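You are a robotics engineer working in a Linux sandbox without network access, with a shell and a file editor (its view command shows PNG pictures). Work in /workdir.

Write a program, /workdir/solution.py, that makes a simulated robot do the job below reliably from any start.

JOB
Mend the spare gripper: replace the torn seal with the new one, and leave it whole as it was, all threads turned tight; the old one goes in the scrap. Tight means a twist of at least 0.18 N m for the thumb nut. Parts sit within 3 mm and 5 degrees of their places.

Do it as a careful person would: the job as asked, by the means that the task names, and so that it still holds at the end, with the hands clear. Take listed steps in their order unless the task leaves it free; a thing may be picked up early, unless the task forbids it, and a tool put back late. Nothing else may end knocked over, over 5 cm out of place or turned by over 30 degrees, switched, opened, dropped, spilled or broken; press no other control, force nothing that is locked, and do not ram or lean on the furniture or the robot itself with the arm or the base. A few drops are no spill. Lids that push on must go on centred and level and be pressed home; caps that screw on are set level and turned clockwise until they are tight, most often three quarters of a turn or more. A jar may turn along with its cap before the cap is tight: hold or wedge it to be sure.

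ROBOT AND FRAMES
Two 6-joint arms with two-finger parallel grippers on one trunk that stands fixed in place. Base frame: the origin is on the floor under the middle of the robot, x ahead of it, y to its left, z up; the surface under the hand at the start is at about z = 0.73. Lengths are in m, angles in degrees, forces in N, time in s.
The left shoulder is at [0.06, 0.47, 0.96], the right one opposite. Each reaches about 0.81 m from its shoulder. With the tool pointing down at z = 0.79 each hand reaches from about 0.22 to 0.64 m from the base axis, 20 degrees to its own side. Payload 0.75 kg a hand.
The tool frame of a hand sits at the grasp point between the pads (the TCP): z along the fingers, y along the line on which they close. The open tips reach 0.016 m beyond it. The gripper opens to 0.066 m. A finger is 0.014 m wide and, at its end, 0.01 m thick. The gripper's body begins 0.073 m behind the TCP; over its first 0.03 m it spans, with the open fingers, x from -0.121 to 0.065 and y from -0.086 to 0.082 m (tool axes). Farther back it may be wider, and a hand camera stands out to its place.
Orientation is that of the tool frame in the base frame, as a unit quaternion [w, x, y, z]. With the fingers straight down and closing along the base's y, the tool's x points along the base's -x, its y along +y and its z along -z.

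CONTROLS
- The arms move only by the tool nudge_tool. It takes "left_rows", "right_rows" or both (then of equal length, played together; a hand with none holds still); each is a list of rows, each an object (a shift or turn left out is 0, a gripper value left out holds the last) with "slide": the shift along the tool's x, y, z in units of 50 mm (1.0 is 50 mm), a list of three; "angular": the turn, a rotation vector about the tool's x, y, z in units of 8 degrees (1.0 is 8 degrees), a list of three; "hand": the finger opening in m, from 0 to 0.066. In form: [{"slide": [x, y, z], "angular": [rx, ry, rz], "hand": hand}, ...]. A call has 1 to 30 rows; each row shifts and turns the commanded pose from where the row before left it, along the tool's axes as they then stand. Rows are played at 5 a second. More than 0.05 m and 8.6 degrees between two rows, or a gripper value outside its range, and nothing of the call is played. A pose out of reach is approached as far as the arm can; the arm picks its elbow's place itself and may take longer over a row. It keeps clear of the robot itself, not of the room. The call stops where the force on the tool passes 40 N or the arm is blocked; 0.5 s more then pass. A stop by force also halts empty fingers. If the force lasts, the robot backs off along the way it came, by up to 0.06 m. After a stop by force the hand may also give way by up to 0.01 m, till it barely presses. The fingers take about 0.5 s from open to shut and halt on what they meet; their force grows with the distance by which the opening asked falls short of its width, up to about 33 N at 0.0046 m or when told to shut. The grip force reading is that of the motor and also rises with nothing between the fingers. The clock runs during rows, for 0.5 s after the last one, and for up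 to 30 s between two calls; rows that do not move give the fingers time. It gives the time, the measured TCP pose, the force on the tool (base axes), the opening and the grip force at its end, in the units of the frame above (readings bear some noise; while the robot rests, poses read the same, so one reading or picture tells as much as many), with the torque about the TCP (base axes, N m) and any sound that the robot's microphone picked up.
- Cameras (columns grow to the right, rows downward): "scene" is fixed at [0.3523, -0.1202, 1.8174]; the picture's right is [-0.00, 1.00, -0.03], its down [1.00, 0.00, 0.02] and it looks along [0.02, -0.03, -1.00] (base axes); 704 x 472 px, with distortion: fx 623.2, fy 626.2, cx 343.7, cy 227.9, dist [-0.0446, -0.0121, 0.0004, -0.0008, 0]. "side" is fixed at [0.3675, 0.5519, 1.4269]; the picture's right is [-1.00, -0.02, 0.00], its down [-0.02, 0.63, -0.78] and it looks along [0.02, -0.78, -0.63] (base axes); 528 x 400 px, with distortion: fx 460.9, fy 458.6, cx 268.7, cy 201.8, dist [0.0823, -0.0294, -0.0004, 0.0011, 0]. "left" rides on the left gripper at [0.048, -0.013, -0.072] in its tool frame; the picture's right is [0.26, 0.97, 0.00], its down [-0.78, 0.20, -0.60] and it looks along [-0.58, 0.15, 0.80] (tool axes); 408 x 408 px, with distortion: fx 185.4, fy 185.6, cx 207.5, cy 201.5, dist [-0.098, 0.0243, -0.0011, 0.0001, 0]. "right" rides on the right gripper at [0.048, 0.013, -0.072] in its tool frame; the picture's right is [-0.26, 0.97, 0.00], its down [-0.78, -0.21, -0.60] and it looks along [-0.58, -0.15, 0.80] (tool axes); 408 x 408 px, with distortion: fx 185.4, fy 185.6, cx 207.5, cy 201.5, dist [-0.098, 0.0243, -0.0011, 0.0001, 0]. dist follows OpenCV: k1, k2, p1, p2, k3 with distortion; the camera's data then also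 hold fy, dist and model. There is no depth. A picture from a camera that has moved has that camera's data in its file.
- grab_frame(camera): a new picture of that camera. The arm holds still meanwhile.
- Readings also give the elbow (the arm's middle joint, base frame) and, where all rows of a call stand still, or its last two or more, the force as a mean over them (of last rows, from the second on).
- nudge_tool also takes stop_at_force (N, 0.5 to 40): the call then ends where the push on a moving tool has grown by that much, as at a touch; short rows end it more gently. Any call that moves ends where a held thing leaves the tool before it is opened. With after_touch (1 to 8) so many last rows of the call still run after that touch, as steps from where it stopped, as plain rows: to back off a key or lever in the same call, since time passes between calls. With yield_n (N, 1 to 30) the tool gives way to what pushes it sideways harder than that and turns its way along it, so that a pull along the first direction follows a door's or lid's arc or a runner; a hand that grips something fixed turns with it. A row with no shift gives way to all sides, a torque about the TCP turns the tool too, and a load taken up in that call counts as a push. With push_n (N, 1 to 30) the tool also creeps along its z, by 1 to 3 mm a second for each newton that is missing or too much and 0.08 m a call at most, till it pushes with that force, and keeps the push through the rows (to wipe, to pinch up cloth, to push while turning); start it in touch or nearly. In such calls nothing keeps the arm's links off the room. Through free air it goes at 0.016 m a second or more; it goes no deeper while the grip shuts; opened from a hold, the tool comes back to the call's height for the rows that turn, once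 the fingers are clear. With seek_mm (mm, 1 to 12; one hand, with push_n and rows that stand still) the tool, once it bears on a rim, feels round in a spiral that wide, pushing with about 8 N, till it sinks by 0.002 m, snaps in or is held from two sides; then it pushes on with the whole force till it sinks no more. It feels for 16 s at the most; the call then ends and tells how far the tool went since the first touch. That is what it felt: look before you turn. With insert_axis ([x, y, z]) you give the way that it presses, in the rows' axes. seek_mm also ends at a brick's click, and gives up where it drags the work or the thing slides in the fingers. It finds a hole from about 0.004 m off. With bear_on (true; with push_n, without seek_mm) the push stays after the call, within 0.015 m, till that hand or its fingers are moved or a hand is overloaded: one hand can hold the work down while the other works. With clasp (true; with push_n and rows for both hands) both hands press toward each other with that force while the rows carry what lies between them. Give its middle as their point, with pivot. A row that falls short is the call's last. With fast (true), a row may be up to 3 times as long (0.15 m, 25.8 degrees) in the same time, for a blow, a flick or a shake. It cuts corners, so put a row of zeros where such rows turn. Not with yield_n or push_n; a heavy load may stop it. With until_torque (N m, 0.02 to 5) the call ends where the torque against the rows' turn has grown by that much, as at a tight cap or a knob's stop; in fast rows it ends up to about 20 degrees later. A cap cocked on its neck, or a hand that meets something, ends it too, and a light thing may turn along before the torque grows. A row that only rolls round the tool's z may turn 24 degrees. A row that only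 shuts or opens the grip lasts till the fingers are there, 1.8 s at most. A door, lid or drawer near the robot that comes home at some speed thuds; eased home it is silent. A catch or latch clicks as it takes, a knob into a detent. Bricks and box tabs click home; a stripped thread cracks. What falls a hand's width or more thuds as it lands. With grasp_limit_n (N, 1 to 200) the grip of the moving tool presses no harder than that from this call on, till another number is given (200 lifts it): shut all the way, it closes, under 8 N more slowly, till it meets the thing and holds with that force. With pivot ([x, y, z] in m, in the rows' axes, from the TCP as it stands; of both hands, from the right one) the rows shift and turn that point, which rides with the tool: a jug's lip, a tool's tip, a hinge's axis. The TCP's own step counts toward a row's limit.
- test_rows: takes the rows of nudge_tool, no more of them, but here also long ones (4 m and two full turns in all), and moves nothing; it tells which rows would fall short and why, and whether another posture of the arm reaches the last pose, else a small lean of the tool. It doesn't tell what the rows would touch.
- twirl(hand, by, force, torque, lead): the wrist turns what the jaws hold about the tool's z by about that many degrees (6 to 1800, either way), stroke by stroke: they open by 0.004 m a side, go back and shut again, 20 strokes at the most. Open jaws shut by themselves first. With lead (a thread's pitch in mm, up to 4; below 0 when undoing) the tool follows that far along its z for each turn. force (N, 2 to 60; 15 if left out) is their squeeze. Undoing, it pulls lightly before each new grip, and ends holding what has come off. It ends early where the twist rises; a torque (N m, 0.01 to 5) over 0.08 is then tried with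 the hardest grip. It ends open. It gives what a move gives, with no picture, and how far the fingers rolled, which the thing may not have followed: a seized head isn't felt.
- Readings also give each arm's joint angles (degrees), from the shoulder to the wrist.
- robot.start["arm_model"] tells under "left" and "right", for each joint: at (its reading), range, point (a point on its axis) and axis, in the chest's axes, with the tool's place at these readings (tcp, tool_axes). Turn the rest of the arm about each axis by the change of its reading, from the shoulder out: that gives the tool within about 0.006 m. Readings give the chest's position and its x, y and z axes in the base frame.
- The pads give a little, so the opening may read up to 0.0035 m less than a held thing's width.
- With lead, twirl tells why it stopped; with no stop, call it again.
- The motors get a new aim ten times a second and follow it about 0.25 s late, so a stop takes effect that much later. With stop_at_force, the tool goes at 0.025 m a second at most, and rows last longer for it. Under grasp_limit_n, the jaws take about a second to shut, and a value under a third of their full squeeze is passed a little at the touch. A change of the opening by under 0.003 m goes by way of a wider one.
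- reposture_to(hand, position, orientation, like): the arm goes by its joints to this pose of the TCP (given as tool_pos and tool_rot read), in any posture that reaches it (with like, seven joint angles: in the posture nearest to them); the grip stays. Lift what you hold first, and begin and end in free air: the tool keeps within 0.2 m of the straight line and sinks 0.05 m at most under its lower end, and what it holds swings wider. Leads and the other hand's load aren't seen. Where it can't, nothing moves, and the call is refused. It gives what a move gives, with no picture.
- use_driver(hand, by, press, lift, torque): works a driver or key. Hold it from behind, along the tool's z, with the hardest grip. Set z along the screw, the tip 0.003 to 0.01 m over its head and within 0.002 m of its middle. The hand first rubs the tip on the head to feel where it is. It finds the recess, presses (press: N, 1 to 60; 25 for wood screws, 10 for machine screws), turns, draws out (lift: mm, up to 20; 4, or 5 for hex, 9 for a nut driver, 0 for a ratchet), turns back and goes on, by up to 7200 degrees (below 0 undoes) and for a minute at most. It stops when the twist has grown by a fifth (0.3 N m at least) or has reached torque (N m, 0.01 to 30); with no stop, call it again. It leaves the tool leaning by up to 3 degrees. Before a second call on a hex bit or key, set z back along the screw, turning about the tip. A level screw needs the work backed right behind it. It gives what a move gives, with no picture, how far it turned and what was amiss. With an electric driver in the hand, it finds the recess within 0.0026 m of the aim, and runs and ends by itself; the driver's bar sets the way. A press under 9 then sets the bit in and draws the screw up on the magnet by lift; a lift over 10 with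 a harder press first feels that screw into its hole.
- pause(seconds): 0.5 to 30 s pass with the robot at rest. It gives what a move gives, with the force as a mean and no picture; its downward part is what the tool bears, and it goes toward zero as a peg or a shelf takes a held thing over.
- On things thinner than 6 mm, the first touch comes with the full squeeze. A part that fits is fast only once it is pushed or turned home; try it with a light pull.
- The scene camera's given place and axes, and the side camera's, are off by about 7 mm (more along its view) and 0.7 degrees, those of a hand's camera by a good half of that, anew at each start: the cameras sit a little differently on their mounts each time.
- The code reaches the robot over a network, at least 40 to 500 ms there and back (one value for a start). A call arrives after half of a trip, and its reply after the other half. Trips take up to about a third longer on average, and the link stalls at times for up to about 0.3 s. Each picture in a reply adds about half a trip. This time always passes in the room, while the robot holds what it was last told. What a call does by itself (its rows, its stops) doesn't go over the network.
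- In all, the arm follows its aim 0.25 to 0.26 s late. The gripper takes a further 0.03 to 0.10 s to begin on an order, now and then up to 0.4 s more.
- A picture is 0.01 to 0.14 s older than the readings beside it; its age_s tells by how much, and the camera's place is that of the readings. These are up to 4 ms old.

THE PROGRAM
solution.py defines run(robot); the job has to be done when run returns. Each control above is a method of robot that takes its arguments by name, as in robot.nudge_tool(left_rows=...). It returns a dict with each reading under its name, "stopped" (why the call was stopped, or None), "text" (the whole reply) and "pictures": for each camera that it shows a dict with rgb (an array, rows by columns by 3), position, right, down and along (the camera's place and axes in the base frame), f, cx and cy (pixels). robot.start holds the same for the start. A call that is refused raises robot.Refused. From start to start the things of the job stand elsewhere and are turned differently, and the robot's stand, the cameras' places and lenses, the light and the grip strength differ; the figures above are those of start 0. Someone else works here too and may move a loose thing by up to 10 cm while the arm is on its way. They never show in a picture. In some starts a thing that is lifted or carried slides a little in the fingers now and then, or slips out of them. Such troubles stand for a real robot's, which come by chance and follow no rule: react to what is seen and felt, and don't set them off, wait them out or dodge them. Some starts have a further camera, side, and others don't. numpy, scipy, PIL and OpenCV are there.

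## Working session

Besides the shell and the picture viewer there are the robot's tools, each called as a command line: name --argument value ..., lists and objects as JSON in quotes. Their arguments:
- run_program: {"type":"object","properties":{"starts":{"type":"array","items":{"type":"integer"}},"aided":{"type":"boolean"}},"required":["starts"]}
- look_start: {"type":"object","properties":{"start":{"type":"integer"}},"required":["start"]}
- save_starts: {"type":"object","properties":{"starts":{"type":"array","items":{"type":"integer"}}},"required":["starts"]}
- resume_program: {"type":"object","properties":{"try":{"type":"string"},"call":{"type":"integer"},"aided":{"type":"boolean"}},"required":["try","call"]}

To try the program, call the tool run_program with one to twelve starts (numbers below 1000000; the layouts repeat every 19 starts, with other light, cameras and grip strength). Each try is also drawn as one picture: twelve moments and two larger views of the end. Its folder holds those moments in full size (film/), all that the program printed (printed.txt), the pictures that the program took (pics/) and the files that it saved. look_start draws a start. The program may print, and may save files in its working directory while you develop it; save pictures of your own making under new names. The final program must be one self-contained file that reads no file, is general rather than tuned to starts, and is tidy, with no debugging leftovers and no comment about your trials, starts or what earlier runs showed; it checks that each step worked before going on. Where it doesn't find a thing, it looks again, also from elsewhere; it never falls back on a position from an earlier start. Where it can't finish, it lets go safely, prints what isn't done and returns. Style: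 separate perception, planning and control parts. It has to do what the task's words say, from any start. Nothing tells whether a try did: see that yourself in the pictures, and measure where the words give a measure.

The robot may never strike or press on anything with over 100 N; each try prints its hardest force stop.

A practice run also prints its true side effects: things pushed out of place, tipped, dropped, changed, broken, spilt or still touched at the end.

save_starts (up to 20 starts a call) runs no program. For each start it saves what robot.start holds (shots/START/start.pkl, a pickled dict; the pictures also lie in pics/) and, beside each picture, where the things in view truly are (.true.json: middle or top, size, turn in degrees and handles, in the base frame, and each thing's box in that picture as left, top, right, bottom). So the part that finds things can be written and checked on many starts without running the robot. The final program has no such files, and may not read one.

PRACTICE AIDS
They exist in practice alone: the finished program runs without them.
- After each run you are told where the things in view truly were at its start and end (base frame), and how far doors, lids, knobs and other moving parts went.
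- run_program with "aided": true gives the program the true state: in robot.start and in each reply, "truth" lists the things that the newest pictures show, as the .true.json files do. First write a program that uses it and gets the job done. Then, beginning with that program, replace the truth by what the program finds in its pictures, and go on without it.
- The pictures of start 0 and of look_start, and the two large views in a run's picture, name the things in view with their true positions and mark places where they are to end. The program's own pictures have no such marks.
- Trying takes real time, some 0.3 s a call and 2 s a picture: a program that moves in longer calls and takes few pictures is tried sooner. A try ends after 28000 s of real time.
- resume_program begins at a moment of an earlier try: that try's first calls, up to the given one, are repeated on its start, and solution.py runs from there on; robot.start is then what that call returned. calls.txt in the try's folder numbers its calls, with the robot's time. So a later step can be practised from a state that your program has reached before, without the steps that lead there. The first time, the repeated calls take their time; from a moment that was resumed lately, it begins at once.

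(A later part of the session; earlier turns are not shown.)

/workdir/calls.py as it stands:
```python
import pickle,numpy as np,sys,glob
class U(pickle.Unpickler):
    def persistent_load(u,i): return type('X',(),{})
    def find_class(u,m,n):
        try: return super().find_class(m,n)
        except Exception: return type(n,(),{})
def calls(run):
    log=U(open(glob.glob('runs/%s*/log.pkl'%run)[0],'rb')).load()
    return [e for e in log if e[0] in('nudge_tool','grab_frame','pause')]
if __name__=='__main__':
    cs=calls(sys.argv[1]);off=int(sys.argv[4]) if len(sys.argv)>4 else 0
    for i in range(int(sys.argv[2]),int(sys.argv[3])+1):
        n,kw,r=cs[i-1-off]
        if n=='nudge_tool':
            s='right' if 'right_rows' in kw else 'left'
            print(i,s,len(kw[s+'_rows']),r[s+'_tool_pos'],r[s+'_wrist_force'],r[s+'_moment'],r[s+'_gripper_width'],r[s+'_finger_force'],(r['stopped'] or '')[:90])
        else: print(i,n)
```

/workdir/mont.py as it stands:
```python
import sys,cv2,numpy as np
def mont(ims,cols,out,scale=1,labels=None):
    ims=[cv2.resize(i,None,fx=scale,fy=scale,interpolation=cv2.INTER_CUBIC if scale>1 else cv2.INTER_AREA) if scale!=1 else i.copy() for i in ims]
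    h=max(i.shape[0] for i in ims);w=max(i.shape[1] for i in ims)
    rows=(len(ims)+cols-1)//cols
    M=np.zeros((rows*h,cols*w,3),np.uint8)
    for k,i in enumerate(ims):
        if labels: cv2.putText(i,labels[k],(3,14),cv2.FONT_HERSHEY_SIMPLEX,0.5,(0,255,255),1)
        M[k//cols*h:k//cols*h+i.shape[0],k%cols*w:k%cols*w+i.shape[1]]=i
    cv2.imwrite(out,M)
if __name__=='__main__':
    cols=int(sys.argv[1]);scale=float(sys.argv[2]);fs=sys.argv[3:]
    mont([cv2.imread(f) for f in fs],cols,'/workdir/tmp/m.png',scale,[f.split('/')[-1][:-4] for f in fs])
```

```bash
cd /workdir; awk '/MONKEY/{f=1} f' runs/033_start17/dev.txt | grep -v "roll \|grip " | sed 's/^ *//; s/   */ /g' | cut -c1-200 | head -90
```

```text
93 234 !! MONKEY dropped thumb nut at (508.2 -339.0 84.5 yaw 70 tilt 0) v [ 0. -0.05 -0.03] now [([514.0, -326.0, 8.0], 0), ([414.0, -193.0, 139.0], 0)]
93 234 >>> trying again: the thumb nut slipped out of the jaws
96 242 went right (508.3 -338.8 196.5 yaw 0 lean 0) miss [0.37 0.52 1.91] F [-3.8 -1.4 -1.7]
97 242 search p14 thumb nut (False,) (508.1 -328.5 -5.4 yaw 0 tilt 0) m1.00/n46 m0.70/n66 m0.68/n43 true-bel [5.87 2.53 5.44] tilt 0 1.3s
97 242 CHECKPOINT 03
97 242 BRING thumb nut table
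97 242 plan right cost 0.26 from (407.2 -193.2 125.6 yaw -1 tilt 0) tool (407.2 -193.2 144.7 yaw -46 lean 0) to (520.0 -230.0 -5.4 yaw 30 tilt 0) tool (520.0 -230.0 13.7 yaw -60 lean 0) 0.4s
98 248 went right (407.5 -193.2 184.7 yaw -46 lean 0) miss [ 0.29 -0. -2.84] F [ 0.4 0.4 -1.7]
99 248 stand p15 right True m0.90/n375 innov [0.1 1.4 -0.8 | 0.2 0.0 0.2] 0.0s
103 257 settle True 2 miss [1.1 0.4 0.9 | 0.3 -0.1 -0.1]
110 270 settle False 2 miss [1.1 1.0 1.7 | 0.7 -0.4 -0.4]
115 283 settle True 1 miss [0.5 0.8 0.4 | 0.6 0.5 -0.3]
120 295 settle True 1 miss [-0.2 -0.0 0.2 | 0.1 0.7 0.0]
130 319 settle False 2 miss [0.8 0.1 1.9 | 0.5 -0.3 -0.1]
136 333 settle True 2 miss [-0.5 0.5 1.4 | 0.4 0.9 -0.4]
142 347 settle True 2 miss [-0.1 -0.2 0.1 | 0.5 0.7 0.0]
146 359 sink -8.0 tool (409.7 -193.8 160.9 yaw -170 lean 5) part F [-0.8 0.2 -1.1] w 24.8
151 366 !! MONKEY dropped thumb nut at (409.1 -193.2 160.5 yaw -79 tilt 4) v [ 0. -0. 0.04] now [([514.0, -326.0, 8.0], 0), ([414.0, -193.0, 145.0], 0)]
151 366 >>> trying again: the thumb nut slipped out of the jaws
155 378 went right (410.6 -193.5 196.0 yaw 0 lean 0) miss [ 1.53 1.03 -0.2 ] F [ 5. 3.7 -0.5]
156 378 search p17 thumb nut (False,) (408.2 -193.5 133.5 yaw 0 tilt 0) m0.90/n52 m0.90/n52 m0.77/n56 true-bel [5.8 0.49 3.55] tilt 0 1.9s
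156 378 plan right cost 0.26 from (406.9 -193.1 133.5 yaw -1 tilt 0) tool (406.9 -193.1 151.5 yaw -76 lean 0) to (520.0 -230.0 -3.7 yaw 30 tilt 0) tool (520.0 -230.0 14.3 yaw -60 lean 0) 1.0s
157 386 went right (406.8 -193.7 199.1 yaw -76 lean 1) miss [-0.09 -0.67 3.69] F [ 1. 1.2 -0.9]
158 386 stand p18 right True m0.78/n350 innov [0.1 0.0 -0.6 | 0.1 -0.2 0.1] 0.0s
158 386 locate p18 thumb nut (406.7 -193.5 133.6 yaw 0 tilt 0) m0.96/n52 [0.1 -0.4 0.0 | 0.0 0.0 0.7] true-bel [7.26 0.55 3.37] tilt 0
165 402 sink -8.0 tool (403.3 -194.3 157.4 yaw -167 lean 1) part F [ 1.2 1.7 -1.6] w 23.7
167 410 ! None thud
170 413 !! MONKEY dropped thumb nut at (473.5 -216.4 128.0 yaw 130 tilt 0) v [ 0.01 -0.01 -0.03] now [([514.0, -326.0, 8.0], 0), ([368.0, -339.0, 12.0], 0)]
170 413 >>> trying again: the thumb nut slipped out of the jaws
173 421 went right (473.6 -217.7 195.0 yaw -0 lean 1) miss [-0.59 -1.33 -1.46] F [-2. -0.6 -2.4]
174 421 search p20 thumb nut (False,) (355.5 -347.7 12.1 yaw 150 tilt 90) m0.80/n59 m0.80/n59 m0.87/n52 true-bel [ 8.54 1.77 -0.08] tilt 0 1.6s
174 421 plan right cost 0.87 from (355.5 -347.7 12.1 yaw 150 tilt 90) tool (361.3 -341.8 19.8 yaw -30 lean 15) to (554.0 -466.9 8.6 yaw -150 tilt 90) tool (550.0 -460.0 16.6 yaw 30 lean 0) 5.4s
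175 432 went right (375.4 -348.9 67.4 yaw -30 lean 15) miss [ 2.93 -0.65 -0.87] F [ 1.1 -0.2 -1.1]
176 432 locate p21 thumb nut None m0.41/n48 m0.40/n47 expected (355.5 -347.7 12.1 yaw 150 tilt 90) true-bel [ 8.54 1.77 -0.08] tilt 0
176 432 >>> trying again: the thumb nut is not where it was
177 436 went right (355.2 -345.7 197.6 yaw -0 lean 0) miss [-0.26 2. 1.17] F [2.1 1.4 0.8]
178 436 search p22 thumb nut (False,) (360.8 -339.8 -0.1 yaw 0 tilt 0) m1.00/n47 m0.67/n67 m0.62/n43 true-bel [7.24 0.77 4.07] tilt 0 2.2s
178 436 plan right cost 0.29 from (360.8 -339.8 -0.1 yaw 0 tilt 0) tool (360.8 -339.8 17.9 yaw -60 lean 0) to (520.0 -230.0 -3.6 yaw 30 tilt 0) tool (520.0 -230.0 14.4 yaw -60 lean 0) 0.6s
179 443 went right (359.3 -339.6 60.5 yaw -60 lean 0) miss [-1.49 0.16 -1.43] F [-0.1 1.5 -1.8]
180 443 locate p23 thumb nut (359.4 -342.8 -0.1 yaw 0 tilt 0) m0.93/n54 m0.55/n73 [-1.3 -3.1 0.0 | 0.0 0.0 -0.0] true-bel [8.59 3.84 4.07] tilt 0
182 448 ! stopped in row 4 (right hand): the force on the tool passed its limit at 46 N (the readings are from after the stop); the commanded pose is now the measured one None
182 448 >>> trying again: the jaws met something on their way to the thumb nut
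184 452 plan right cost 0.32 from (359.4 -342.8 -0.1 yaw 0 tilt 0) tool (359.4 -342.8 17.9 yaw -0 lean 0) to (550.0 -460.0 -3.6 yaw 90 tilt 0) tool (550.0 -460.0 14.4 yaw -0 lean 0) 0.5s
185 456 went right (359.0 -343.9 61.2 yaw 0 lean 0) miss [-0.41 -1.02 -0.68] F [-0.8 -1.3 -1.7]
186 456 locate p24 thumb nut (363.4 -341.4 -0.1 yaw 0 tilt 0) m0.91/n54 m0.55/n73 [4.0 1.5 0.0 | 0.0 0.0 -0.0] true-bel [7.59 2.39 4.07] tilt 0
190 464 settle False 3 miss [4.4 1.6 4.2 | 0.3 -0.8 -0.0]
191 466 ! stopped in row 4 (right hand): the force on the tool passed its limit at 51 N (the readings are from after the stop); the commanded pose is now the measured one None
191 466 >>> trying again: the jaws met something on their way to the thumb nut
193 470 plan right cost 0.33 from (363.4 -341.4 -0.1 yaw 0 tilt 0) tool (363.4 -341.4 17.9 yaw 120 lean 0) to (550.0 -460.0 -3.6 yaw 180 tilt 0) tool (550.0 -460.0 14.4 yaw 90 lean 0) 0.5s
194 476 went right (358.3 -343.8 57.6 yaw 120 lean 1) miss [-5.13 -2.45 -4.32] F [-1.3 -0.3 -1.4]
195 476 locate p25 thumb nut (367.4 -339.9 -0.1 yaw 0 tilt 0) m0.87/n54 m0.57/n74 [4.0 1.5 0.0 | 0.0 0.0 -0.0] true-bel [ 8.6 -0.14 4.07] tilt 0
199 484 settle False 3 miss [3.3 1.5 3.7 | -0.1 0.2 0.2]
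200 485 ! stopped in row 4 (right hand): the force on the tool passed its limit at 56 N (the readings are from after the stop); the commanded pose is now the measured one None
200 485 >>> trying again: the jaws met something on their way to the thumb nut
202 490 plan right cost 0.30 from (367.4 -339.9 -0.1 yaw 0 tilt 0) tool (367.4 -339.9 17.9 yaw 150 lean 0) to (550.0 -460.0 -3.6 yaw -120 tilt 0) tool (550.0 -460.0 14.4 yaw 150 lean 0) 0.5s
203 493 went right (366.8 -341.1 60.3 yaw 150 lean 0) miss [-0.56 -1.21 -1.63] F [-0.4 0.2 0.4]
204 493 locate p26 thumb nut (369.6 -339.6 -0.1 yaw 0 tilt 0) m0.85/n53 m0.56/n73 [2.2 0.3 0.0 | 0.0 0.0 -0.0] true-bel [10.41 -0.42 4.07] tilt 0
208 501 settle False 3 miss [2.8 1.5 4.1 | 0.3 -0.9 -0.1]
209 502 ! stopped in row 4 (right hand): the force on the tool passed its limit at 56 N (the readings are from after the stop); the commanded pose is now the measured one None
209 502 >>> trying again: the jaws met something on their way to the thumb nut
211 507 plan right cost 0.45 from (369.6 -339.6 -0.1 yaw 0 tilt 0) tool (369.6 -339.6 17.9 yaw 150 lean 0) to (550.0 -460.0 -3.6 yaw 180 tilt 0) tool (550.0 -460.0 14.4 yaw 90 lean 0) 0.7s
212 510 went right (366.1 -340.3 56.5 yaw 150 lean 1) miss [-3.5 -0.76 -5.47] F [ 0.2 -0.2 -1.7]
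213 510 locate p27 thumb nut (373.7 -340.5 -0.1 yaw 0 tilt 0) m0.83/n54 m0.51/n73 [4.1 -0.9 0.0 | 0.0 0.0 -0.0] true-bel [9.35 0.52 4.07] tilt 0
217 518 settle False 3 miss [3.4 1.8 4.3 | 0.4 -0.9 0.2]
218 520 ! stopped in row 4 (right hand): the force on the tool passed its limit at 47 N (the readings are from after the stop); the commanded pose is now the measured one None
218 520 >>> trying again: the jaws met something on their way to the thumb nut
220 524 plan right cost 0.47 from (373.7 -340.5 -0.1 yaw 0 tilt 0) tool (376.8 -343.7 18.3 yaw 135 lean 28) to (520.0 -230.0 -3.6 yaw 180 tilt 0) tool (520.0 -234.5 14.8 yaw 90 lean 28) 0.7s
221 528 went right (389.8 -359.0 58.4 yaw 136 lean 28) miss [-2.8 0.41 -1.89] F [-0.1 0.7 -1.2]
222 528 locate p28 thumb nut (375.9 -339.1 -0.1 yaw 0 tilt 0) m0.85/n54 m0.69/n74 [2.2 1.4 0.0 | 0.0 0.0 -0.0] true-bel [10.14 -2.9 4.07] tilt 0
226 536 settle False 3 miss [3.5 -0.9 3.8 | -0.1 -0.3 -1.3]
227 538 ! stopped in row 4 (right hand): the force on the tool passed its limit at 49 N (the readings are from after the stop); the commanded pose is now the measured one None
227 538 >>> trying again: the jaws met something on their way to the thumb nut
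229 542 plan NONE 0.1s
229 542 push right jaws (375.9 -339.1 -0.1 yaw 0 tilt 0) (342.9 -309.1 23.6 yaw -120 lean 10) (376.7 -328.6 23.6 yaw -120 lean 10) 2.5s
231 554 went right (351.9 -307.7 67.1 yaw -120 lean 9) miss [ 1.43 -0.59 -0.83] F [-0.7 0. 0.6]
232 554 locate p29 thumb nut (374.4 -345.5 -0.1 yaw 0 tilt 0) m0.77/n52 m0.56/n70 [-1.5 -6.4 0.0 | 0.0 0.0 -0.0] true-bel [10.62 3.46 4.07] tilt 0
235 562 settle False 2 miss [2.6 -0.1 1.0 | 0.1 -0.6 0.3]
238 574 went right (411.0 -365.3 201.1 yaw 1 lean 1) miss [ 2.81 -0.36 4.64] F [ 1.2 0.7 -1.2]
239 574 search p30 thumb nut (False,) (382.0 -349.9 -0.1 yaw 0 tilt 0) m1.00/n46 m0.67/n66 m0.51/n42 true-bel [ 7. -0.1 4.07] tilt 0 1.8s
239 574 plan right cost 0.43 from (382.0 -349.9 -0.1 yaw 0 tilt 0) tool (378.8 -346.7 18.3 yaw -45 lean 28) to (550.0 -460.0 -3.6 yaw 0 tilt 0) tool (550.0 -455.5 14.8 yaw -90 lean 28) 0.8s
240 581 went right (360.4 -332.0 58.0 yaw -45 lean 28) miss [-2.73 -1.05 -2.22] F [-0.5 -0.2 -3. ]
241 581 locate p31 thumb nut (379.6 -354.4 -0.1 yaw 0 tilt 0) m0.81/n54 m0.54/n71 [-2.4 -4.5 0.0 | 0.0 0.0 -0.0] true-bel [9.42 4.44 4.07] tilt 0
243 586 ! stopped in row 5 (right hand): the force on the tool passed its limit at 43 N (the readings are from after the stop); the commanded pose is now the measured one None
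243 586 >>> trying again: the jaws met something on their way to the thumb nut
245 590 plan right cost 0.44 from (379.6 -354.4 -0.1 yaw 0 tilt 0) tool (379.6 -354.4 17.9 yaw -60 lean 0) to (550.0 -460.0 -3.6 yaw 0 tilt 0) tool (550.0 -460.0 14.4 yaw -90 lean 0) 1.1s
246 595 went right (383.3 -351.3 64.3 yaw -60 lean 1) miss [3.67 3.17 2.42] F [ 1.2 0.1 -0.2]
247 595 locate p32 thumb nut None m0.04/n53 m0.09/n74 expected (379.6 -354.4 -0.1 yaw 0 tilt 0) true-bel [24.42 3.44 4.07] tilt 0
247 595 >>> trying again: the thumb nut is not where it was
247 595 >>> stopped: the thumb nut could not be brought to the table
248 600 went right (299.0 -352.7 322.5 yaw -0 lean 0) miss [-1.01 -0.24 2.48] F [2.4 1.3 0.4]
```

```bash
cd /workdir; grep "tray" runs/033_start17/dev.txt | cut -c1-200; python3 pv.py runs/033_start17 3 420 20 22 23 24 25 28; python3 calls.py 033_start17 180 192 | cut -c1-150
```

```text
  16   42   search p1 scrap tray () (360.8 -268.5 -7.2 yaw 53 tilt 0) m0.98/n125 m0.98/n125 m0.98/n125 true-bel [ 2.17 -5.54  7.16] tilt 0 0.5s
 248  600 >>> not done: torn seal to the tray
180 grab_frame
181 right 8 [0.3691, -0.3366, 0.7747] [-0.8, -0.2, 10.2] [-0.19, 0.48, -0.01] 0.0444 1.4 
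182 right 8 [0.3732, -0.3348, 0.7752] [-1.5, -0.5, 8.6] [0.0, 0.17, -0.04] 0.0449 0.2 stopped in row 4 (right hand): the force on the tool passed its 
183 right 3 [0.3737, -0.3345, 0.7759] [-0.3, 1.0, 2.1] [-0.11, 0.17, 0.03] 0.0553 0.5 
184 right 10 [0.3739, -0.3369, 0.8178] [0.1, 0.7, 0.5] [-0.03, 0.11, -0.03] 0.0548 0.0 
185 right 15 [0.3676, -0.3379, 0.7923] [-0.8, -1.3, -1.7] [0.03, -0.1, 0.0] 0.0439 0.1 
186 grab_frame
187 right 8 [0.3753, -0.3334, 0.7752] [0.1, 0.3, 10.1] [-0.31, 0.25, -0.05] 0.0442 0.5 
188 right 4 [0.3756, -0.3334, 0.7749] [-3.7, -1.7, 18.9] [-0.48, 0.2, -0.07] 0.0443 0.4 
189 right 4 [0.3761, -0.3334, 0.775] [-3.6, -1.3, 20.2] [-0.52, 0.04, -0.02] 0.0443 0.5 
190 right 4 [0.3761, -0.3333, 0.775] [-0.6, -0.1, 20.1] [-0.55, 0.17, -0.02] 0.044 0.0 
191 right 8 [0.3782, -0.332, 0.7757] [0.7, 0.7, 6.3] [-0.17, -0.06, -0.05] 0.044 0.2 stopped in row 4 (right hand): the force on the tool passed its l
192 right 3 [0.3781, -0.3315, 0.7758] [0.3, 0.8, 7.7] [-0.32, 0.1, 0.04] 0.0539 0.1 
```

View /workdir/tmp/m.png

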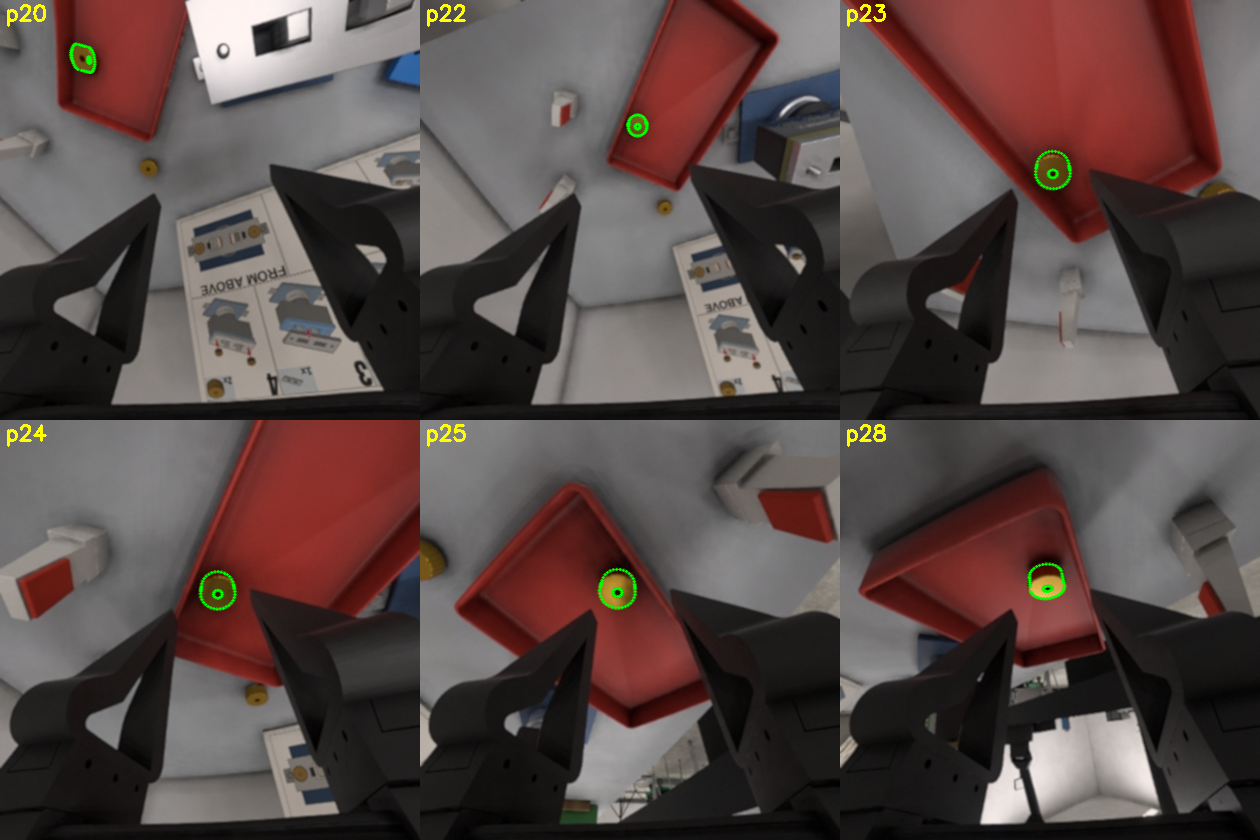

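```bash
cd /workdir; awk '/MONKEY dropped thumb/{f=1} f' runs/033_start1/dev.txt | grep -v "roll \|grip \|went \|None   " | sed 's/^ *//; s/   */ /g' | cut -c1-220 | head -30; echo; awk '/MONKEY dropped thumb/{f=1} f' runs/033_start10/dev.txt | grep  "MONKEY\|>>>\|plan\|push\|search\|BRING\|let go" | sed 's/^ *//; s/   */ /g' | cut -c1-200 | head -70
```

```text
239 606 !! MONKEY dropped thumb nut at (414.6 -70.0 163.0 yaw 44 tilt 0) v [ 0.02 0.02 -0.01] now []
239 606 >>> trying again: the thumb nut slipped out of the jaws
243 615 search p34 thumb nut (False,) None m0.57/n21 m0.57/n21 m0.50/n26 2.0s
243 615 search p34 thumb nut (True,) None m0.52/n26 m0.57/n21 m0.50/n26 4.9s
245 627 search p35 thumb nut (False,) None m0.54/n53 m0.44/n55 m0.47/n55 2.1s
245 627 search p35 thumb nut (True,) None m0.53/n52 m0.45/n54 m0.45/n53 4.2s
247 638 search p36 thumb nut (False,) None m0.24/n49 0.5s
247 638 search p36 thumb nut (True,) None m0.23/n48 0.8s
249 645 search p37 thumb nut (False,) None m0.68/n43 m0.65/n45 m0.53/n45 2.2s
249 645 search p37 thumb nut (True,) None m0.70/n45 m0.71/n44 m0.65/n44 5.6s
251 658 search p38 thumb nut (False,) None m0.55/n34 m0.53/n36 m0.59/n21 1.4s
251 658 search p38 thumb nut (True,) None m0.59/n36 m0.60/n36 m0.74/n17 2.8s
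253 666 search p39 thumb nut (False,) None m0.95/n10 m0.71/n17 m0.66/n15 1.9s
253 666 search p39 thumb nut (True,) (405.7 61.0 2.2 yaw -169 tilt 33) m0.73/n26 m0.51/n42 m0.51/n42 true-bel [-114.86 -201.25 -0.9 ] tilt 0 4.3s
253 666 plan right cost 0.64 from (405.7 61.0 5.7 yaw -169 tilt 33) tool (399.6 61.1 26.7 yaw 79 lean 30) to (290.0 -222.3 0.4 yaw 180 tilt 17) tool (290.0 -228.4 21.5 yaw 90 lean 38) 1.0s
255 678 locate p40 thumb nut None m0.42/n50 m0.29/n51 expected (405.7 61.0 2.2 yaw -169 tilt 33) true-bel [-114.86 -201.25 -0.9 ] tilt 0
255 678 >>> trying again: the thumb nut is not where it was
257 682 search p41 thumb nut (False,) None m0.54/n35 m0.54/n35 m0.55/n36 1.6s
257 682 search p41 thumb nut (True,) None m0.56/n35 m0.58/n35 m0.56/n36 5.7s
259 695 search p42 thumb nut (False,) None m0.46/n39 m0.52/n38 m0.51/n40 2.4s
259 695 search p42 thumb nut (True,) None m0.59/n35 m0.59/n35 m0.48/n38 5.2s
261 709 search p43 thumb nut (False,) None m0.20/n50 0.5s
261 709 search p43 thumb nut (True,) None m0.21/n49 0.7s
263 714 search p44 thumb nut (False,) None m0.49/n51 m0.47/n46 m0.52/n44 1.6s
263 714 search p44 thumb nut (True,) None m0.50/n45 m0.47/n51 m0.51/n47 4.1s
265 724 search p45 thumb nut (False,) None m0.65/n37 m0.53/n51 m0.49/n54 1.4s
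265 724 search p45 thumb nut (True,) None m0.63/n37 m0.51/n53 m0.53/n52 3.6s
268 739 search p46 thumb nut (False,) None m0.46/n44 m0.48/n42 m0.39/n44 1.8s
268 739 search p46 thumb nut (True,) None m0.47/n44 m0.46/n45 m0.45/n45 4.1s
271 753 search p47 thumb nut (False,) None m0.46/n45 m0.51/n43 m0.39/n43 1.9s

205 478 !! MONKEY dropped thumb nut at (330.9 -439.7 20.8 yaw -45 tilt 0) v [-0. -0. 0.03] now [([335.0, -441.0, 8.0], 0), ([572.0, -422.0, 8.0], 0)]
205 478 >>> trying again: the thumb nut slipped out of the jaws
209 488 search p29 thumb nut (False,) (329.9 -440.4 -0.5 yaw 0 tilt 0) m1.00/n46 m0.70/n66 m0.59/n43 true-bel [ 5.08 -0.59 0.51] tilt 0 1.5s
209 488 plan right final cost 0.06 from (329.9 -440.4 -0.5 yaw 0 tilt 0) tool (329.9 -440.4 17.5 yaw -0 lean 0) to (360.2 -67.3 136.7 yaw 134 tilt 0) tool (360.2 -67.3 154.7 yaw 44 lean 0) 0.0s
211 493 >>> trying again: the thumb nut is not where it was
213 496 search p31 thumb nut (False,) (272.7 -359.6 -0.5 yaw 0 tilt 0) m0.94/n48 m0.62/n68 m0.50/n50 true-bel [ 4.33 -1.42 0.51] tilt 0 1.5s
213 496 plan right final cost 0.24 from (272.7 -359.6 -0.5 yaw 0 tilt 0) tool (272.7 -359.6 17.5 yaw 15 lean 0) to (360.2 -67.3 136.7 yaw 134 tilt 0) tool (360.2 -67.3 154.7 yaw 44 lean 0) 0.0s
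228 528 !! MONKEY dropped thumb nut at (360.2 -66.5 139.3 yaw 134 tilt 1) v [ 0. -0.01 0. ] now [([552.0, 282.0, 12.0], 90), ([572.0, -422.0, 8.0], 0)]
228 528 >>> trying again: the thumb nut slipped out of the jaws
232 536 search p35 thumb nut (False,) None m0.53/n49 m0.52/n47 m0.47/n44 1.6s
232 536 search p35 thumb nut (True,) None m0.50/n48 m0.50/n48 m0.51/n49 3.7s
234 545 search p36 thumb nut (False,) None m0.50/n34 m0.50/n34 m0.53/n35 1.7s
234 545 search p36 thumb nut (True,) None m0.54/n35 m0.54/n35 m0.53/n36 5.0s
236 557 search p37 thumb nut (False,) None m0.21/n48 0.4s
236 557 search p37 thumb nut (True,) None m0.20/n51 0.7s
238 562 search p38 thumb nut (False,) None m0.60/n48 m0.53/n48 m0.51/n46 2.5s
238 562 search p38 thumb nut (True,) None m0.59/n48 m0.59/n48 m0.53/n48 5.4s
240 575 search p39 thumb nut (False,) None m0.70/n25 m0.69/n24 m0.76/n14 1.6s
240 575 search p39 thumb nut (True,) None m0.96/n18 m0.74/n20 m0.84/n17 3.4s
242 583 search p40 thumb nut (False,) None m0.54/n47 m0.47/n46 m0.47/n43 2.3s
242 583 search p40 thumb nut (True,) None m0.52/n48 m0.53/n48 m0.50/n48 5.0s
244 594 search p41 thumb nut (False,) None m0.53/n41 m0.36/n50 m0.29/n41 2.4s
244 594 search p41 thumb nut (True,) None m0.51/n50 m0.51/n50 m0.50/n45 4.2s
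246 604 search p42 thumb nut (False,) None m0.50/n46 m0.52/n45 m0.59/n37 1.6s
246 604 search p42 thumb nut (True,) None m0.50/n46 m0.50/n46 m0.50/n46 3.8s
248 613 search p43 thumb nut (False,) None m0.55/n48 m0.55/n48 m0.43/n67 1.7s
248 613 search p43 thumb nut (True,) None m0.52/n48 m0.50/n46 m0.50/n46 4.6s
250 623 search p44 thumb nut (False,) None m0.59/n45 m0.52/n51 m0.50/n52 1.8s
250 623 search p44 thumb nut (True,) None m0.60/n45 m0.59/n45 m0.60/n45 4.2s
252 632 search p45 thumb nut (False,) None m0.93/n9 m0.75/n11 m1.00/n6 1.0s
252 632 search p45 thumb nut (True,) None m0.92/n13 m0.93/n9 m0.85/n10 2.4s
255 644 search p46 thumb nut (False,) (545.3 271.1 11.6 yaw 150 tilt 90) m0.89/n43 m0.89/n43 m0.86/n40 true-bel [2.66 3.97 0.36] tilt 90 2.1s
255 644 plan left cost 2.17 from (545.3 271.1 11.6 yaw 150 tilt 90) tool (552.0 282.6 19.0 yaw 60 lean 24) to (243.1 84.0 11.6 yaw 60 tilt 90) tool (254.6 77.4 19.0 yaw -30 lean 24) 3.2s
265 672 let go (242.3 83.1 15.5 yaw 60 tilt 90) F [ 1.6 -1. 11.6]
268 676 plan right cost 0.76 from (242.8 84.8 11.6 yaw 60 tilt 90) tool (259.7 74.8 25.5 yaw -30 lean 35) to (330.0 -437.7 1.5 yaw 0 tilt 17) tool (330.0 -430.2 24.4 yaw -90 lean 38) 1.7s
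280 704 !! MONKEY dropped thumb nut at (290.9 -201.5 137.5 yaw 18 tilt 52) v [ 0.01 -0.15 0.01] now [([242.0, 21.0, 8.0], 0), ([572.0, -422.0, 8.0], 0)]
280 704 >>> trying again: the thumb nut slipped out of the jaws
284 712 search p51 thumb nut (False,) None 0.5s
284 712 search p51 thumb nut (True,) None 0.8s
286 718 search p52 thumb nut (False,) None m0.50/n43 m0.47/n44 m0.46/n47 1.7s
286 718 search p52 thumb nut (True,) None m0.60/n43 m0.51/n45 m0.43/n44 4.7s
288 729 search p53 thumb nut (False,) None m0.20/n49 0.6s
288 729 search p53 thumb nut (True,) None m0.21/n48 0.8s
290 735 search p54 thumb nut (False,) None 0.6s
290 735 search p54 thumb nut (True,) None 0.9s
292 741 search p55 thumb nut (False,) None m0.40/n41 m0.39/n42 m0.36/n34 1.9s
292 741 search p55 thumb nut (True,) None m0.62/n31 m0.56/n32 m0.52/n32 3.3s
294 750 search p56 thumb nut (False,) None m0.44/n62 m0.45/n58 m0.51/n45 2.6s
294 750 search p56 thumb nut (True,) None m0.46/n50 m0.46/n49 m0.47/n43 5.7s
296 761 search p57 thumb nut (False,) None m0.48/n35 m0.50/n37 m0.53/n32 1.4s
296 761 search p57 thumb nut (True,) None m0.48/n35 m0.51/n36 m0.52/n38 3.5s
298 770 search p58 thumb nut (False,) (239.0 18.7 -0.5 yaw 0 tilt 0) m1.00/n49 m0.86/n50 m0.80/n57 true-bel [2.95 2.32 0.51] tilt 0 1.6s
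298 770 plan left cost 1.03 from (239.0 18.7 -0.5 yaw -0 tilt 0) tool (244.8 24.4 16.5 yaw -135 lean 49) to (290.8 21.3 0.8 yaw -30 tilt 11) tool (293.1 25.4 19.1 yaw -120 lean 38) 0.9s
301 782 >>> trying again: the thumb nut lies otherwise than planned
301 782 plan NONE 0.0s
301 782 push right rake (228.2 9.3 15.5 yaw -0 tilt 180) (241.7 -19.7 81.0 yaw 90 lean 10) (241.7 34.3 81.0 yaw 90 lean 10) 2.4s
311 809 !! MONKEY dropped finger at (367.8 -138.2 177.2 yaw -148 tilt 4) v [-0.06 0.06 0.03] now [([493.0, -243.0, 9.0], 107), ([496.0, -145.0, 39.0], 0)]
311 809 >>> trying again: the finger slipped out of the jaws
313 813 plan NONE 0.1s
313 813 push right rake (228.2 9.3 15.5 yaw -0 tilt 180) (241.7 -19.7 81.0 yaw 90 lean 10) (241.7 34.3 81.0 yaw 90 lean 10) 3.1s
315 820 >>> trying again: the finger lies otherwise than planned
315 820 plan NONE 0.1s
315 820 push right rake (228.2 9.3 15.5 yaw -0 tilt 180) (241.7 -19.7 81.0 yaw 90 lean 10) (241.7 34.3 81.0 yaw 90 lean 10) 1.9s
331 860 let go (494.5 -143.9 -1.5 yaw 175 tilt 0) F [ 2. 0.5 -0.3]
337 874 search p66 thumb nut (False,) (241.0 53.3 -0.5 yaw 0 tilt 0) m0.98/n46 m0.63/n67 m0.71/n43 true-bel [ 1.03 -0.25 0.51] tilt 0 1.7s
337 874 plan right cost 0.53 from (241.0 53.3 -0.5 yaw -0 tilt 0) tool (243.9 53.3 17.4 yaw -0 lean 20) to (330.0 -440.0 -0.5 yaw -150 tilt 0) tool (331.4 -442.5 17.4 yaw -60 lean 20) 1.4s
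347 900 !! MONKEY dropped thumb nut at (302.7 -274.6 95.7 yaw -130 tilt 2) v [ 0.01 -0.14 -0.04] now [([297.0, -219.0, 8.0], 0), ([572.0, -422.0, 8.0], 0)]
347 900 >>> trying again: the thumb nut slipped out of the jaws
351 907 search p69 thumb nut (False,) (291.9 -220.3 -0.5 yaw 0 tilt 0) m1.00/n46 m0.70/n66 m0.57/n45 true-bel [5.1 1.35 0.51] tilt 0 1.4s
351 907 plan right cost 0.42 from (291.9 -220.3 -0.5 yaw -0 tilt 0) tool (291.9 -225.7 17.1 yaw -90 lean 35) to (331.1 -440.0 0.5 yaw -90 tilt 8) tool (333.9 -440.0 18.7 yaw -0 lean 27) 0.1s
```

```bash
cd /workdir; grep "MONKEY" runs/033_start15/dev.txt | cut -c1-200; awk '/BRING finger seat/{f=1} f' runs/033_start15/dev.txt | grep -v "roll \|grip \|went \|settle\|stand p" | sed 's/^ *//; s/   */ /g' | cut -c1-200 | head -50; grep " p59 " runs/033_start10/dev.txt | cut -c1-200; python3 pv.py runs/033_start10 2 500 58z 59z
```

```text
  36   93   !! MONKEY kept hold finger
 240  584   !! MONKEY dropped thumb nut at (501.8 -208.1 89.0 yaw -162 tilt 0) v [-0.03  0.04  0.11] now [([520.0, -236.0, 8.0], 0), ([282.0, -410.0, 8.0], 0)]
 253  612   !! MONKEY dropped thumb nut at (487.2 -182.2 113.7 yaw 60 tilt 0) v [-0.04  0.08  0.11] now [([512.0, -226.0, 8.0], 0), ([282.0, -410.0, 8.0], 0)]
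 276  668   !! MONKEY dropped thumb nut at (413.0 -67.1 162.5 yaw -135 tilt 0) v [-0.  0.  0.] now [([353.0, -124.0, 12.0], 90), ([282.0, -410.0, 8.0], 0)]
 294  715   !! MONKEY dropped finger at (354.6 -169.1 10.9 yaw 1 tilt 11) v [-0.   -0.03 -0.  ] now [([344.0, -148.0, 39.0], 0), ([295.0, -196.0, 39.0], 0)]
481 1216 BRING finger seat
483 1223 search p64 finger (False,) (368.1 -111.5 4.4 yaw 1 tilt 0) m0.75/n149 m0.70/n121 m0.57/n129 true-bel [-3.17 -3.01 -2.7 ] tilt 25 1.7s
483 1223 plan right cost 0.91 from (368.1 -111.5 2.5 yaw 1 tilt 0) tool (363.0 -115.6 56.3 yaw 1 lean 28) to (381.4 -500.0 -1.0 yaw -90 tilt 0) tool (377.4 -494.8 52.8 yaw -90 lean 28) 0.1s
485 1229 locate p65 finger (374.2 -115.4 4.4 yaw -9 tilt 0) m0.72/n227 [6.0 -3.9 0.0 | 0.0 0.0 -9.2] true-bel [-8.97 0.81 -2.7 ] tilt 25
485 1229 >>> trying again: the finger lies otherwise than planned
485 1229 plan NONE 0.0s
485 1229 push right rake (374.2 -115.4 4.4 yaw -9 tilt 0) (344.8 -281.0 85.6 yaw 90 lean 32) (344.8 -167.0 85.6 yaw 90 lean 32) 2.0s
487 1235 locate p66 finger (298.8 -192.8 -1.0 yaw -119 tilt 0) m0.86/n160 [-1.3 -0.0 0.0 | 0.0 0.0 -0.6] true-bel [-0.54 -0.93 0.7 ] tilt 0
492 1248 locate p67 finger None m0.33/n210 expected (374.2 -115.4 4.4 yaw -9 tilt 0) true-bel [-8.97 0.81 -2.7 ] tilt 25
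492 1248 >>> trying again: the finger is not where it was
496 1259 let go (384.7 -501.8 -0.0 yaw -90 tilt 1) F [-2.6 0.6 2.7]
499 1263 locate p68 finger (385.3 -500.8 -1.0 yaw -91 tilt 0) m0.78/n145 [-0.9 1.1 -0.9 | 0.0 0.0 -0.7] true-bel [-0.88 -2.21 0.7 ] tilt 0
501 1268 search p69 finger (False,) None m0.48/n145 m0.66/n82 m0.47/n114 1.8s
501 1268 search p69 finger (True,) (337.6 -112.6 12.8 yaw -12 tilt 87) m0.74/n106 m0.57/n123 m0.50/n145 true-bel [-11.29 2.83 26.19] tilt 25 2.5s
501 1268 plan NONE 0.0s
501 1268 push right rake (337.6 -112.6 12.8 yaw -12 tilt 87) (354.1 -83.7 86.9 yaw -0 lean 10) (354.1 -107.7 86.9 yaw -0 lean 10) 2.3s
503 1280 locate p70 finger (385.3 -500.8 -1.0 yaw -90 tilt 0) m0.81/n153 [0.0 0.0 0.0 | 0.0 0.0 0.2] true-bel [-0.89 -2.17 0.7 ] tilt 0
509 1295 locate p71 finger (335.7 -112.4 13.6 yaw -25 tilt 84) m0.75/n105 [-0.8 -0.1 -1.8 | 8.6 -2.5 -5.3] true-bel [-7.96 8.07 22.88] tilt 25
509 1295 hold p71 True m0.85/n121 [0.6 0.0 1.3 | 0.8 -0.6 -0.6] true-bel [-0.96 -1.25 0.92] tilt 10
515 1315 let go (387.4 -502.4 0.1 yaw -91 tilt 1) F [-3.8 0.5 7.9]
518 1320 locate p72 finger (387.8 -501.5 -1.0 yaw -90 tilt 0) m0.83/n158 [-0.8 0.7 -1.0 | 0.0 0.0 0.7] true-bel [-1.38 -2.53 0.7 ] tilt 0
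520 1325 search p73 finger (False,) (333.1 -124.2 12.7 yaw -3 tilt 89) m0.83/n118 m0.69/n130 m0.60/n129 true-bel [-8.38 1.3 27.77] tilt 25 1.9s
520 1325 plan NONE 0.0s
520 1325 push right rake (333.1 -124.2 12.7 yaw -3 tilt 89) (345.4 -88.8 85.7 yaw -0 lean 10) (345.4 -307.8 85.7 yaw -0 lean 10) 1.0s
522 1333 locate p74 finger (388.4 -501.4 -1.0 yaw -90 tilt 0) m0.86/n158 [-0.0 0.6 0.0 | 0.0 0.0 -0.2] true-bel [-1.99 -2.59 0.7 ] tilt 0
527 1345 locate p75 finger None m0.09/n109 expected (333.1 -124.2 12.7 yaw -3 tilt 89) true-bel [-34.38 69.3 -4.23] tilt 107
527 1345 >>> trying again: the finger is not where it was
531 1356 let go (361.5 -480.1 -1.5 yaw -150 tilt 0) F [-1.2 0.3 5.5]
534 1360 locate p76 finger (360.3 -480.3 -1.0 yaw -150 tilt 0) m0.86/n161 [1.0 -0.5 0.6 | 0.0 0.0 -0.1] true-bel [ 0.45 -0.96 0.7 ] tilt 0
536 1366 search p77 finger (False,) (359.1 -83.7 -13.8 yaw 9 tilt 92) m0.84/n182 m0.64/n127 m0.60/n146 true-bel [-6.24 -8.67 22.93] tilt 107 1.9s
536 1366 plan right cost 1.20 from (359.1 -83.7 14.5 yaw 9 tilt 92) tool (332.7 -26.9 27.8 yaw 112 lean 13) to (290.0 -209.2 11.0 yaw 0 tilt 90) tool (290.0 -147.2 27.0 yaw 90 lean 0) 2.1s
538 1375 locate p78 finger (355.8 -86.7 0.7 yaw 9 tilt 96) m0.74/n168 [-0.9 -15.0 -2.1 | -4.3 -0.0 0.2] true-bel [-3.55 -5.83 11.23] tilt 107
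538 1375 >>> trying again: the finger lies otherwise than planned
538 1375 plan right cost 1.32 from (355.8 -86.7 16.3 yaw 9 tilt 96) tool (330.0 -28.7 25.0 yaw 112 lean 14) to (290.0 -209.2 11.0 yaw 0 tilt 90) tool (290.0 -147.2 27.0 yaw 90 lean 0) 2.2s
540 1380 locate p79 finger (355.0 -88.0 7.0 yaw 9 tilt 101) m0.86/n196 [0.1 -6.3 -1.7 | -4.7 -0.5 1.0] true-bel [-3.23 -4.26 8.11] tilt 107
540 1380 >>> trying again: the finger lies otherwise than planned
540 1380 plan right cost 1.47 from (355.0 -88.0 18.1 yaw 9 tilt 101) tool (329.7 -29.2 22.0 yaw 111 lean 16) to (290.0 -209.2 11.0 yaw 0 tilt 90) tool (290.0 -147.2 27.5 yaw 90 lean 0) 2.2s
542 1385 locate p80 finger (351.7 -89.7 19.2 yaw 8 tilt 104) m0.85/n184 [-1.2 -12.3 -2.8 | -2.7 0.0 0.1] true-bel [-0.46 -2.37 -2.21] tilt 107
548 1402 let go (291.0 -207.6 8.1 yaw 0 tilt 90) F [-0.5 -1. -2.4]
551 1406 locate p81 finger (291.4 -209.3 0.8 yaw -1 tilt 89) m0.64/n163 [0.4 7.3 -1.7 | 0.6 -1.2 -1.9] true-bel [-0.37 0.05 6.34] tilt 107
551 1406 plan right cost 0.83 from (291.4 -209.3 11.5 yaw -1 tilt 89) tool (290.1 -172.0 21.4 yaw 92 lean 36) to (290.0 -209.2 11.0 yaw 0 tilt 90) tool (290.0 -171.8 20.6 yaw 90 lean 35) 2.1s
553 1412 locate p82 finger None m0.41/n211 expected (291.4 -209.3 0.8 yaw -1 tilt 89) true-bel [-0.37 0.05 6.34] tilt 107
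553 1412 >>> trying again: the finger is not where it was
555 1418 search p83 finger (False,) (297.3 -204.4 -9.1 yaw -5 tilt 93) m0.87/n189 m0.83/n112 m0.61/n145 true-bel [-4.91 -4.81 18.87] tilt 107 1.9s
555 1418 plan NONE 0.0s
555 1418 push right rake (297.3 -204.4 -9.1 yaw -5 tilt 93) (277.8 -113.6 82.3 yaw 15 lean 10) (326.7 -296.1 82.3 yaw 15 lean 10) 0.7s
557 1426 locate p84 finger (359.5 -477.9 -1.0 yaw -152 tilt 0) m0.82/n139 [-0.5 -2.5 0.0 | 0.0 0.0 -1.7] true-bel [ 1.22 -3.35 0.7 ] tilt 0
564 1441 locate p85 finger (303.0 -208.5 -2.8 yaw -12 tilt 95) m0.82/n142 [6.3 -5.3 -4.8 | -1.6 -2.4 -9.7] true-bel [-9.08 -0.47 13.99] tilt 107
564 1441 hold p85 True m0.87/n126 [-1.3 1.5 -2.3 | 1.3 0.3 1.3] true-bel [-2.51 -0.25 4.15] tilt 9
572 1470 let go (360.4 -478.5 -3.1 yaw -150 tilt 0) F [-0.7 0.4 -0.3]
 301  782   locate p59 thumb nut (228.2 9.3 15.5 yaw 0 tilt 180) m0.83/n53 m0.81/n49 [-10.9 -9.4 16.0 | 180.0 0.0 0.0] true-bel [13.85 11.68  0.51] tilt 0
```

View /workdir/tmp/m.png

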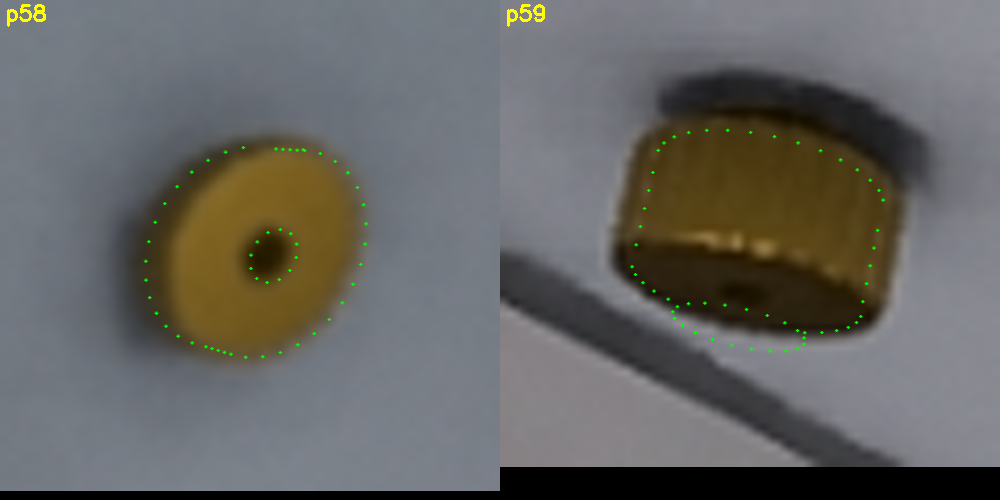

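```bash
cd /workdir; cat t28.py; cat pv.py; cat ed.py; wc -l dev.py
```

```text
"""nut: upright against flipped, on all pictures of a dataset run"""
from dev import *
import sys
class R: Refused=Exception
def views(run):
    job,out,_=load('runs/%s/views.pkl'%run,R());log=load_run('runs/'+run);arm=job.arms[0];w=.066;k=0
    for name,kw,r in log:
        w=r.get('right_gripper_width',w)
        if name=='grab_frame':
            k+=1;f=r['pictures']['right']['file'];d=json.load(open(f+'.json'));d['rgb']=cv2.imread(f+'.png')[:,:,::-1]
            arm.reply={**arm.reply,'right_gripper_width':w};arm.held=None
            yield job,k,View(arm,d)
POSES={'031_start19':{**{k:((336.5,-328.6),0,0) for k in range(2,12)},15:((338,-328),0,0),16:((338,-328),0,0),**{k:((337.8,-332.1),1,-150) for k in(17,18,19,20)},**{k:((332.3,-329.2),2,0) for k in[*range(21,31),34,35,36]},37:((308.5,-329.5),1,0),38:((308.5,-329.5),1,0),39:((293,-241),0,0)}}
for run,ps in POSES.items():
  for job,k,v in views(run):
    if k not in ps: continue
    b=job.bench;e=job.hands.eyes;nut=b.nuts[0];xy,rest,yaw=ps[k]
    T=upright((*np.array(xy)*MM,b.level),yaw*DEG)@NUT.rests[rest]
    if rest==1: T=pose((*np.array(xy)*MM,T[2,3]),T[:3,:3])
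    b.note(nut,T);bl=e.blockers(v,nut)
    fs=[refit(v.picture,NUT.shape,inv(v.camera)@X,about(NUT.middle,spread(4,(1.5,1.5,4))),bl) for X in(T,T@shift(z=20*MM)@FLIP)]
    L=e.locate(v,nut);b.lose(nut,T[:3,3]);S=e.search(v,nut,T[:3,3],.05)
    d=lambda X:'None' if X is None else '%.0f/%.1f'%(np.arccos(np.clip(X[:3,2]@T[:3,2],-1,1))/DEG,np.linalg.norm(apply(X,NUT.middle)-apply(T,NUT.middle))/MM)
    print(k,'rest',rest,'d %.0f'%(np.linalg.norm(v.camera[:3,3]-T[:3,3])/MM),*['m%.2f n%.0f s%5.1f |'%(f.match,f.count,f.score) if f else None for f in fs],'diff %.1f'%(fs[0].score-fs[1].score),'locate',d(L),'search',d(S))
"""usage: pv.py run cols size pN pN ... -> tmp/m.png with overlays of what was fitted"""
from dev import *
d=sys.argv[1];cols=int(sys.argv[2]);size=int(sys.argv[3])
log=load_run(d)
files=[list(r['pictures'].values())[0]['file'] for n,k,r in log if n=='grab_frame']
KIND={'finger':FINGER,'thumb nut':NUT,'cover plate':PLATE,'torn seal':TORN_SEAL,'new seal':NEW_SEAL,'scrap tray':TRAY}
ims=[]
for p in sys.argv[4:]:
    zoom=p.endswith('z');p=int(p.rstrip('z'));pic=load_pic(files[p-1]);items=[]
    for name,kw,r in log:
        if name in('locate','search','hold') and kw['pic']==p:
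            T=kw['T'] if kw['T'] is not None else kw.get('prior')
            if T is not None: items.append((KIND[kw['name']].shape,inv(kw['mount'] if name=='hold' else kw['camera'])@T,()))
    im=overlay(pic,items,size=size,box=None if zoom else (0,0,408,408)) if items else cv2.resize(pic.rgb[:,:,::-1],(size,size))
    im=np.pad(im[:size,:size],((0,max(0,size-im.shape[0])),(0,max(0,size-im.shape[1])),(0,0))).copy()
    cv2.putText(im,'p%d'%p,(5,20),0,.7,(0,255,255),2);ims.append(im)
while len(ims)%cols: ims.append(ims[0]*0)
cv2.imwrite('tmp/m.png',np.vstack([np.hstack(ims[i:i+cols]) for i in range(0,len(ims),cols)]))
def sub(path, old, new):
    path=path if '/' in path or path.endswith('.py') else __import__('glob').glob('/workdir/src/%s*.py'%path)[0]
    s=open(path).read(); assert s.count(old)==1,(path,old,s.count(old)); open(path,'w').write(s.replace(old,new))
80 dev.py
```

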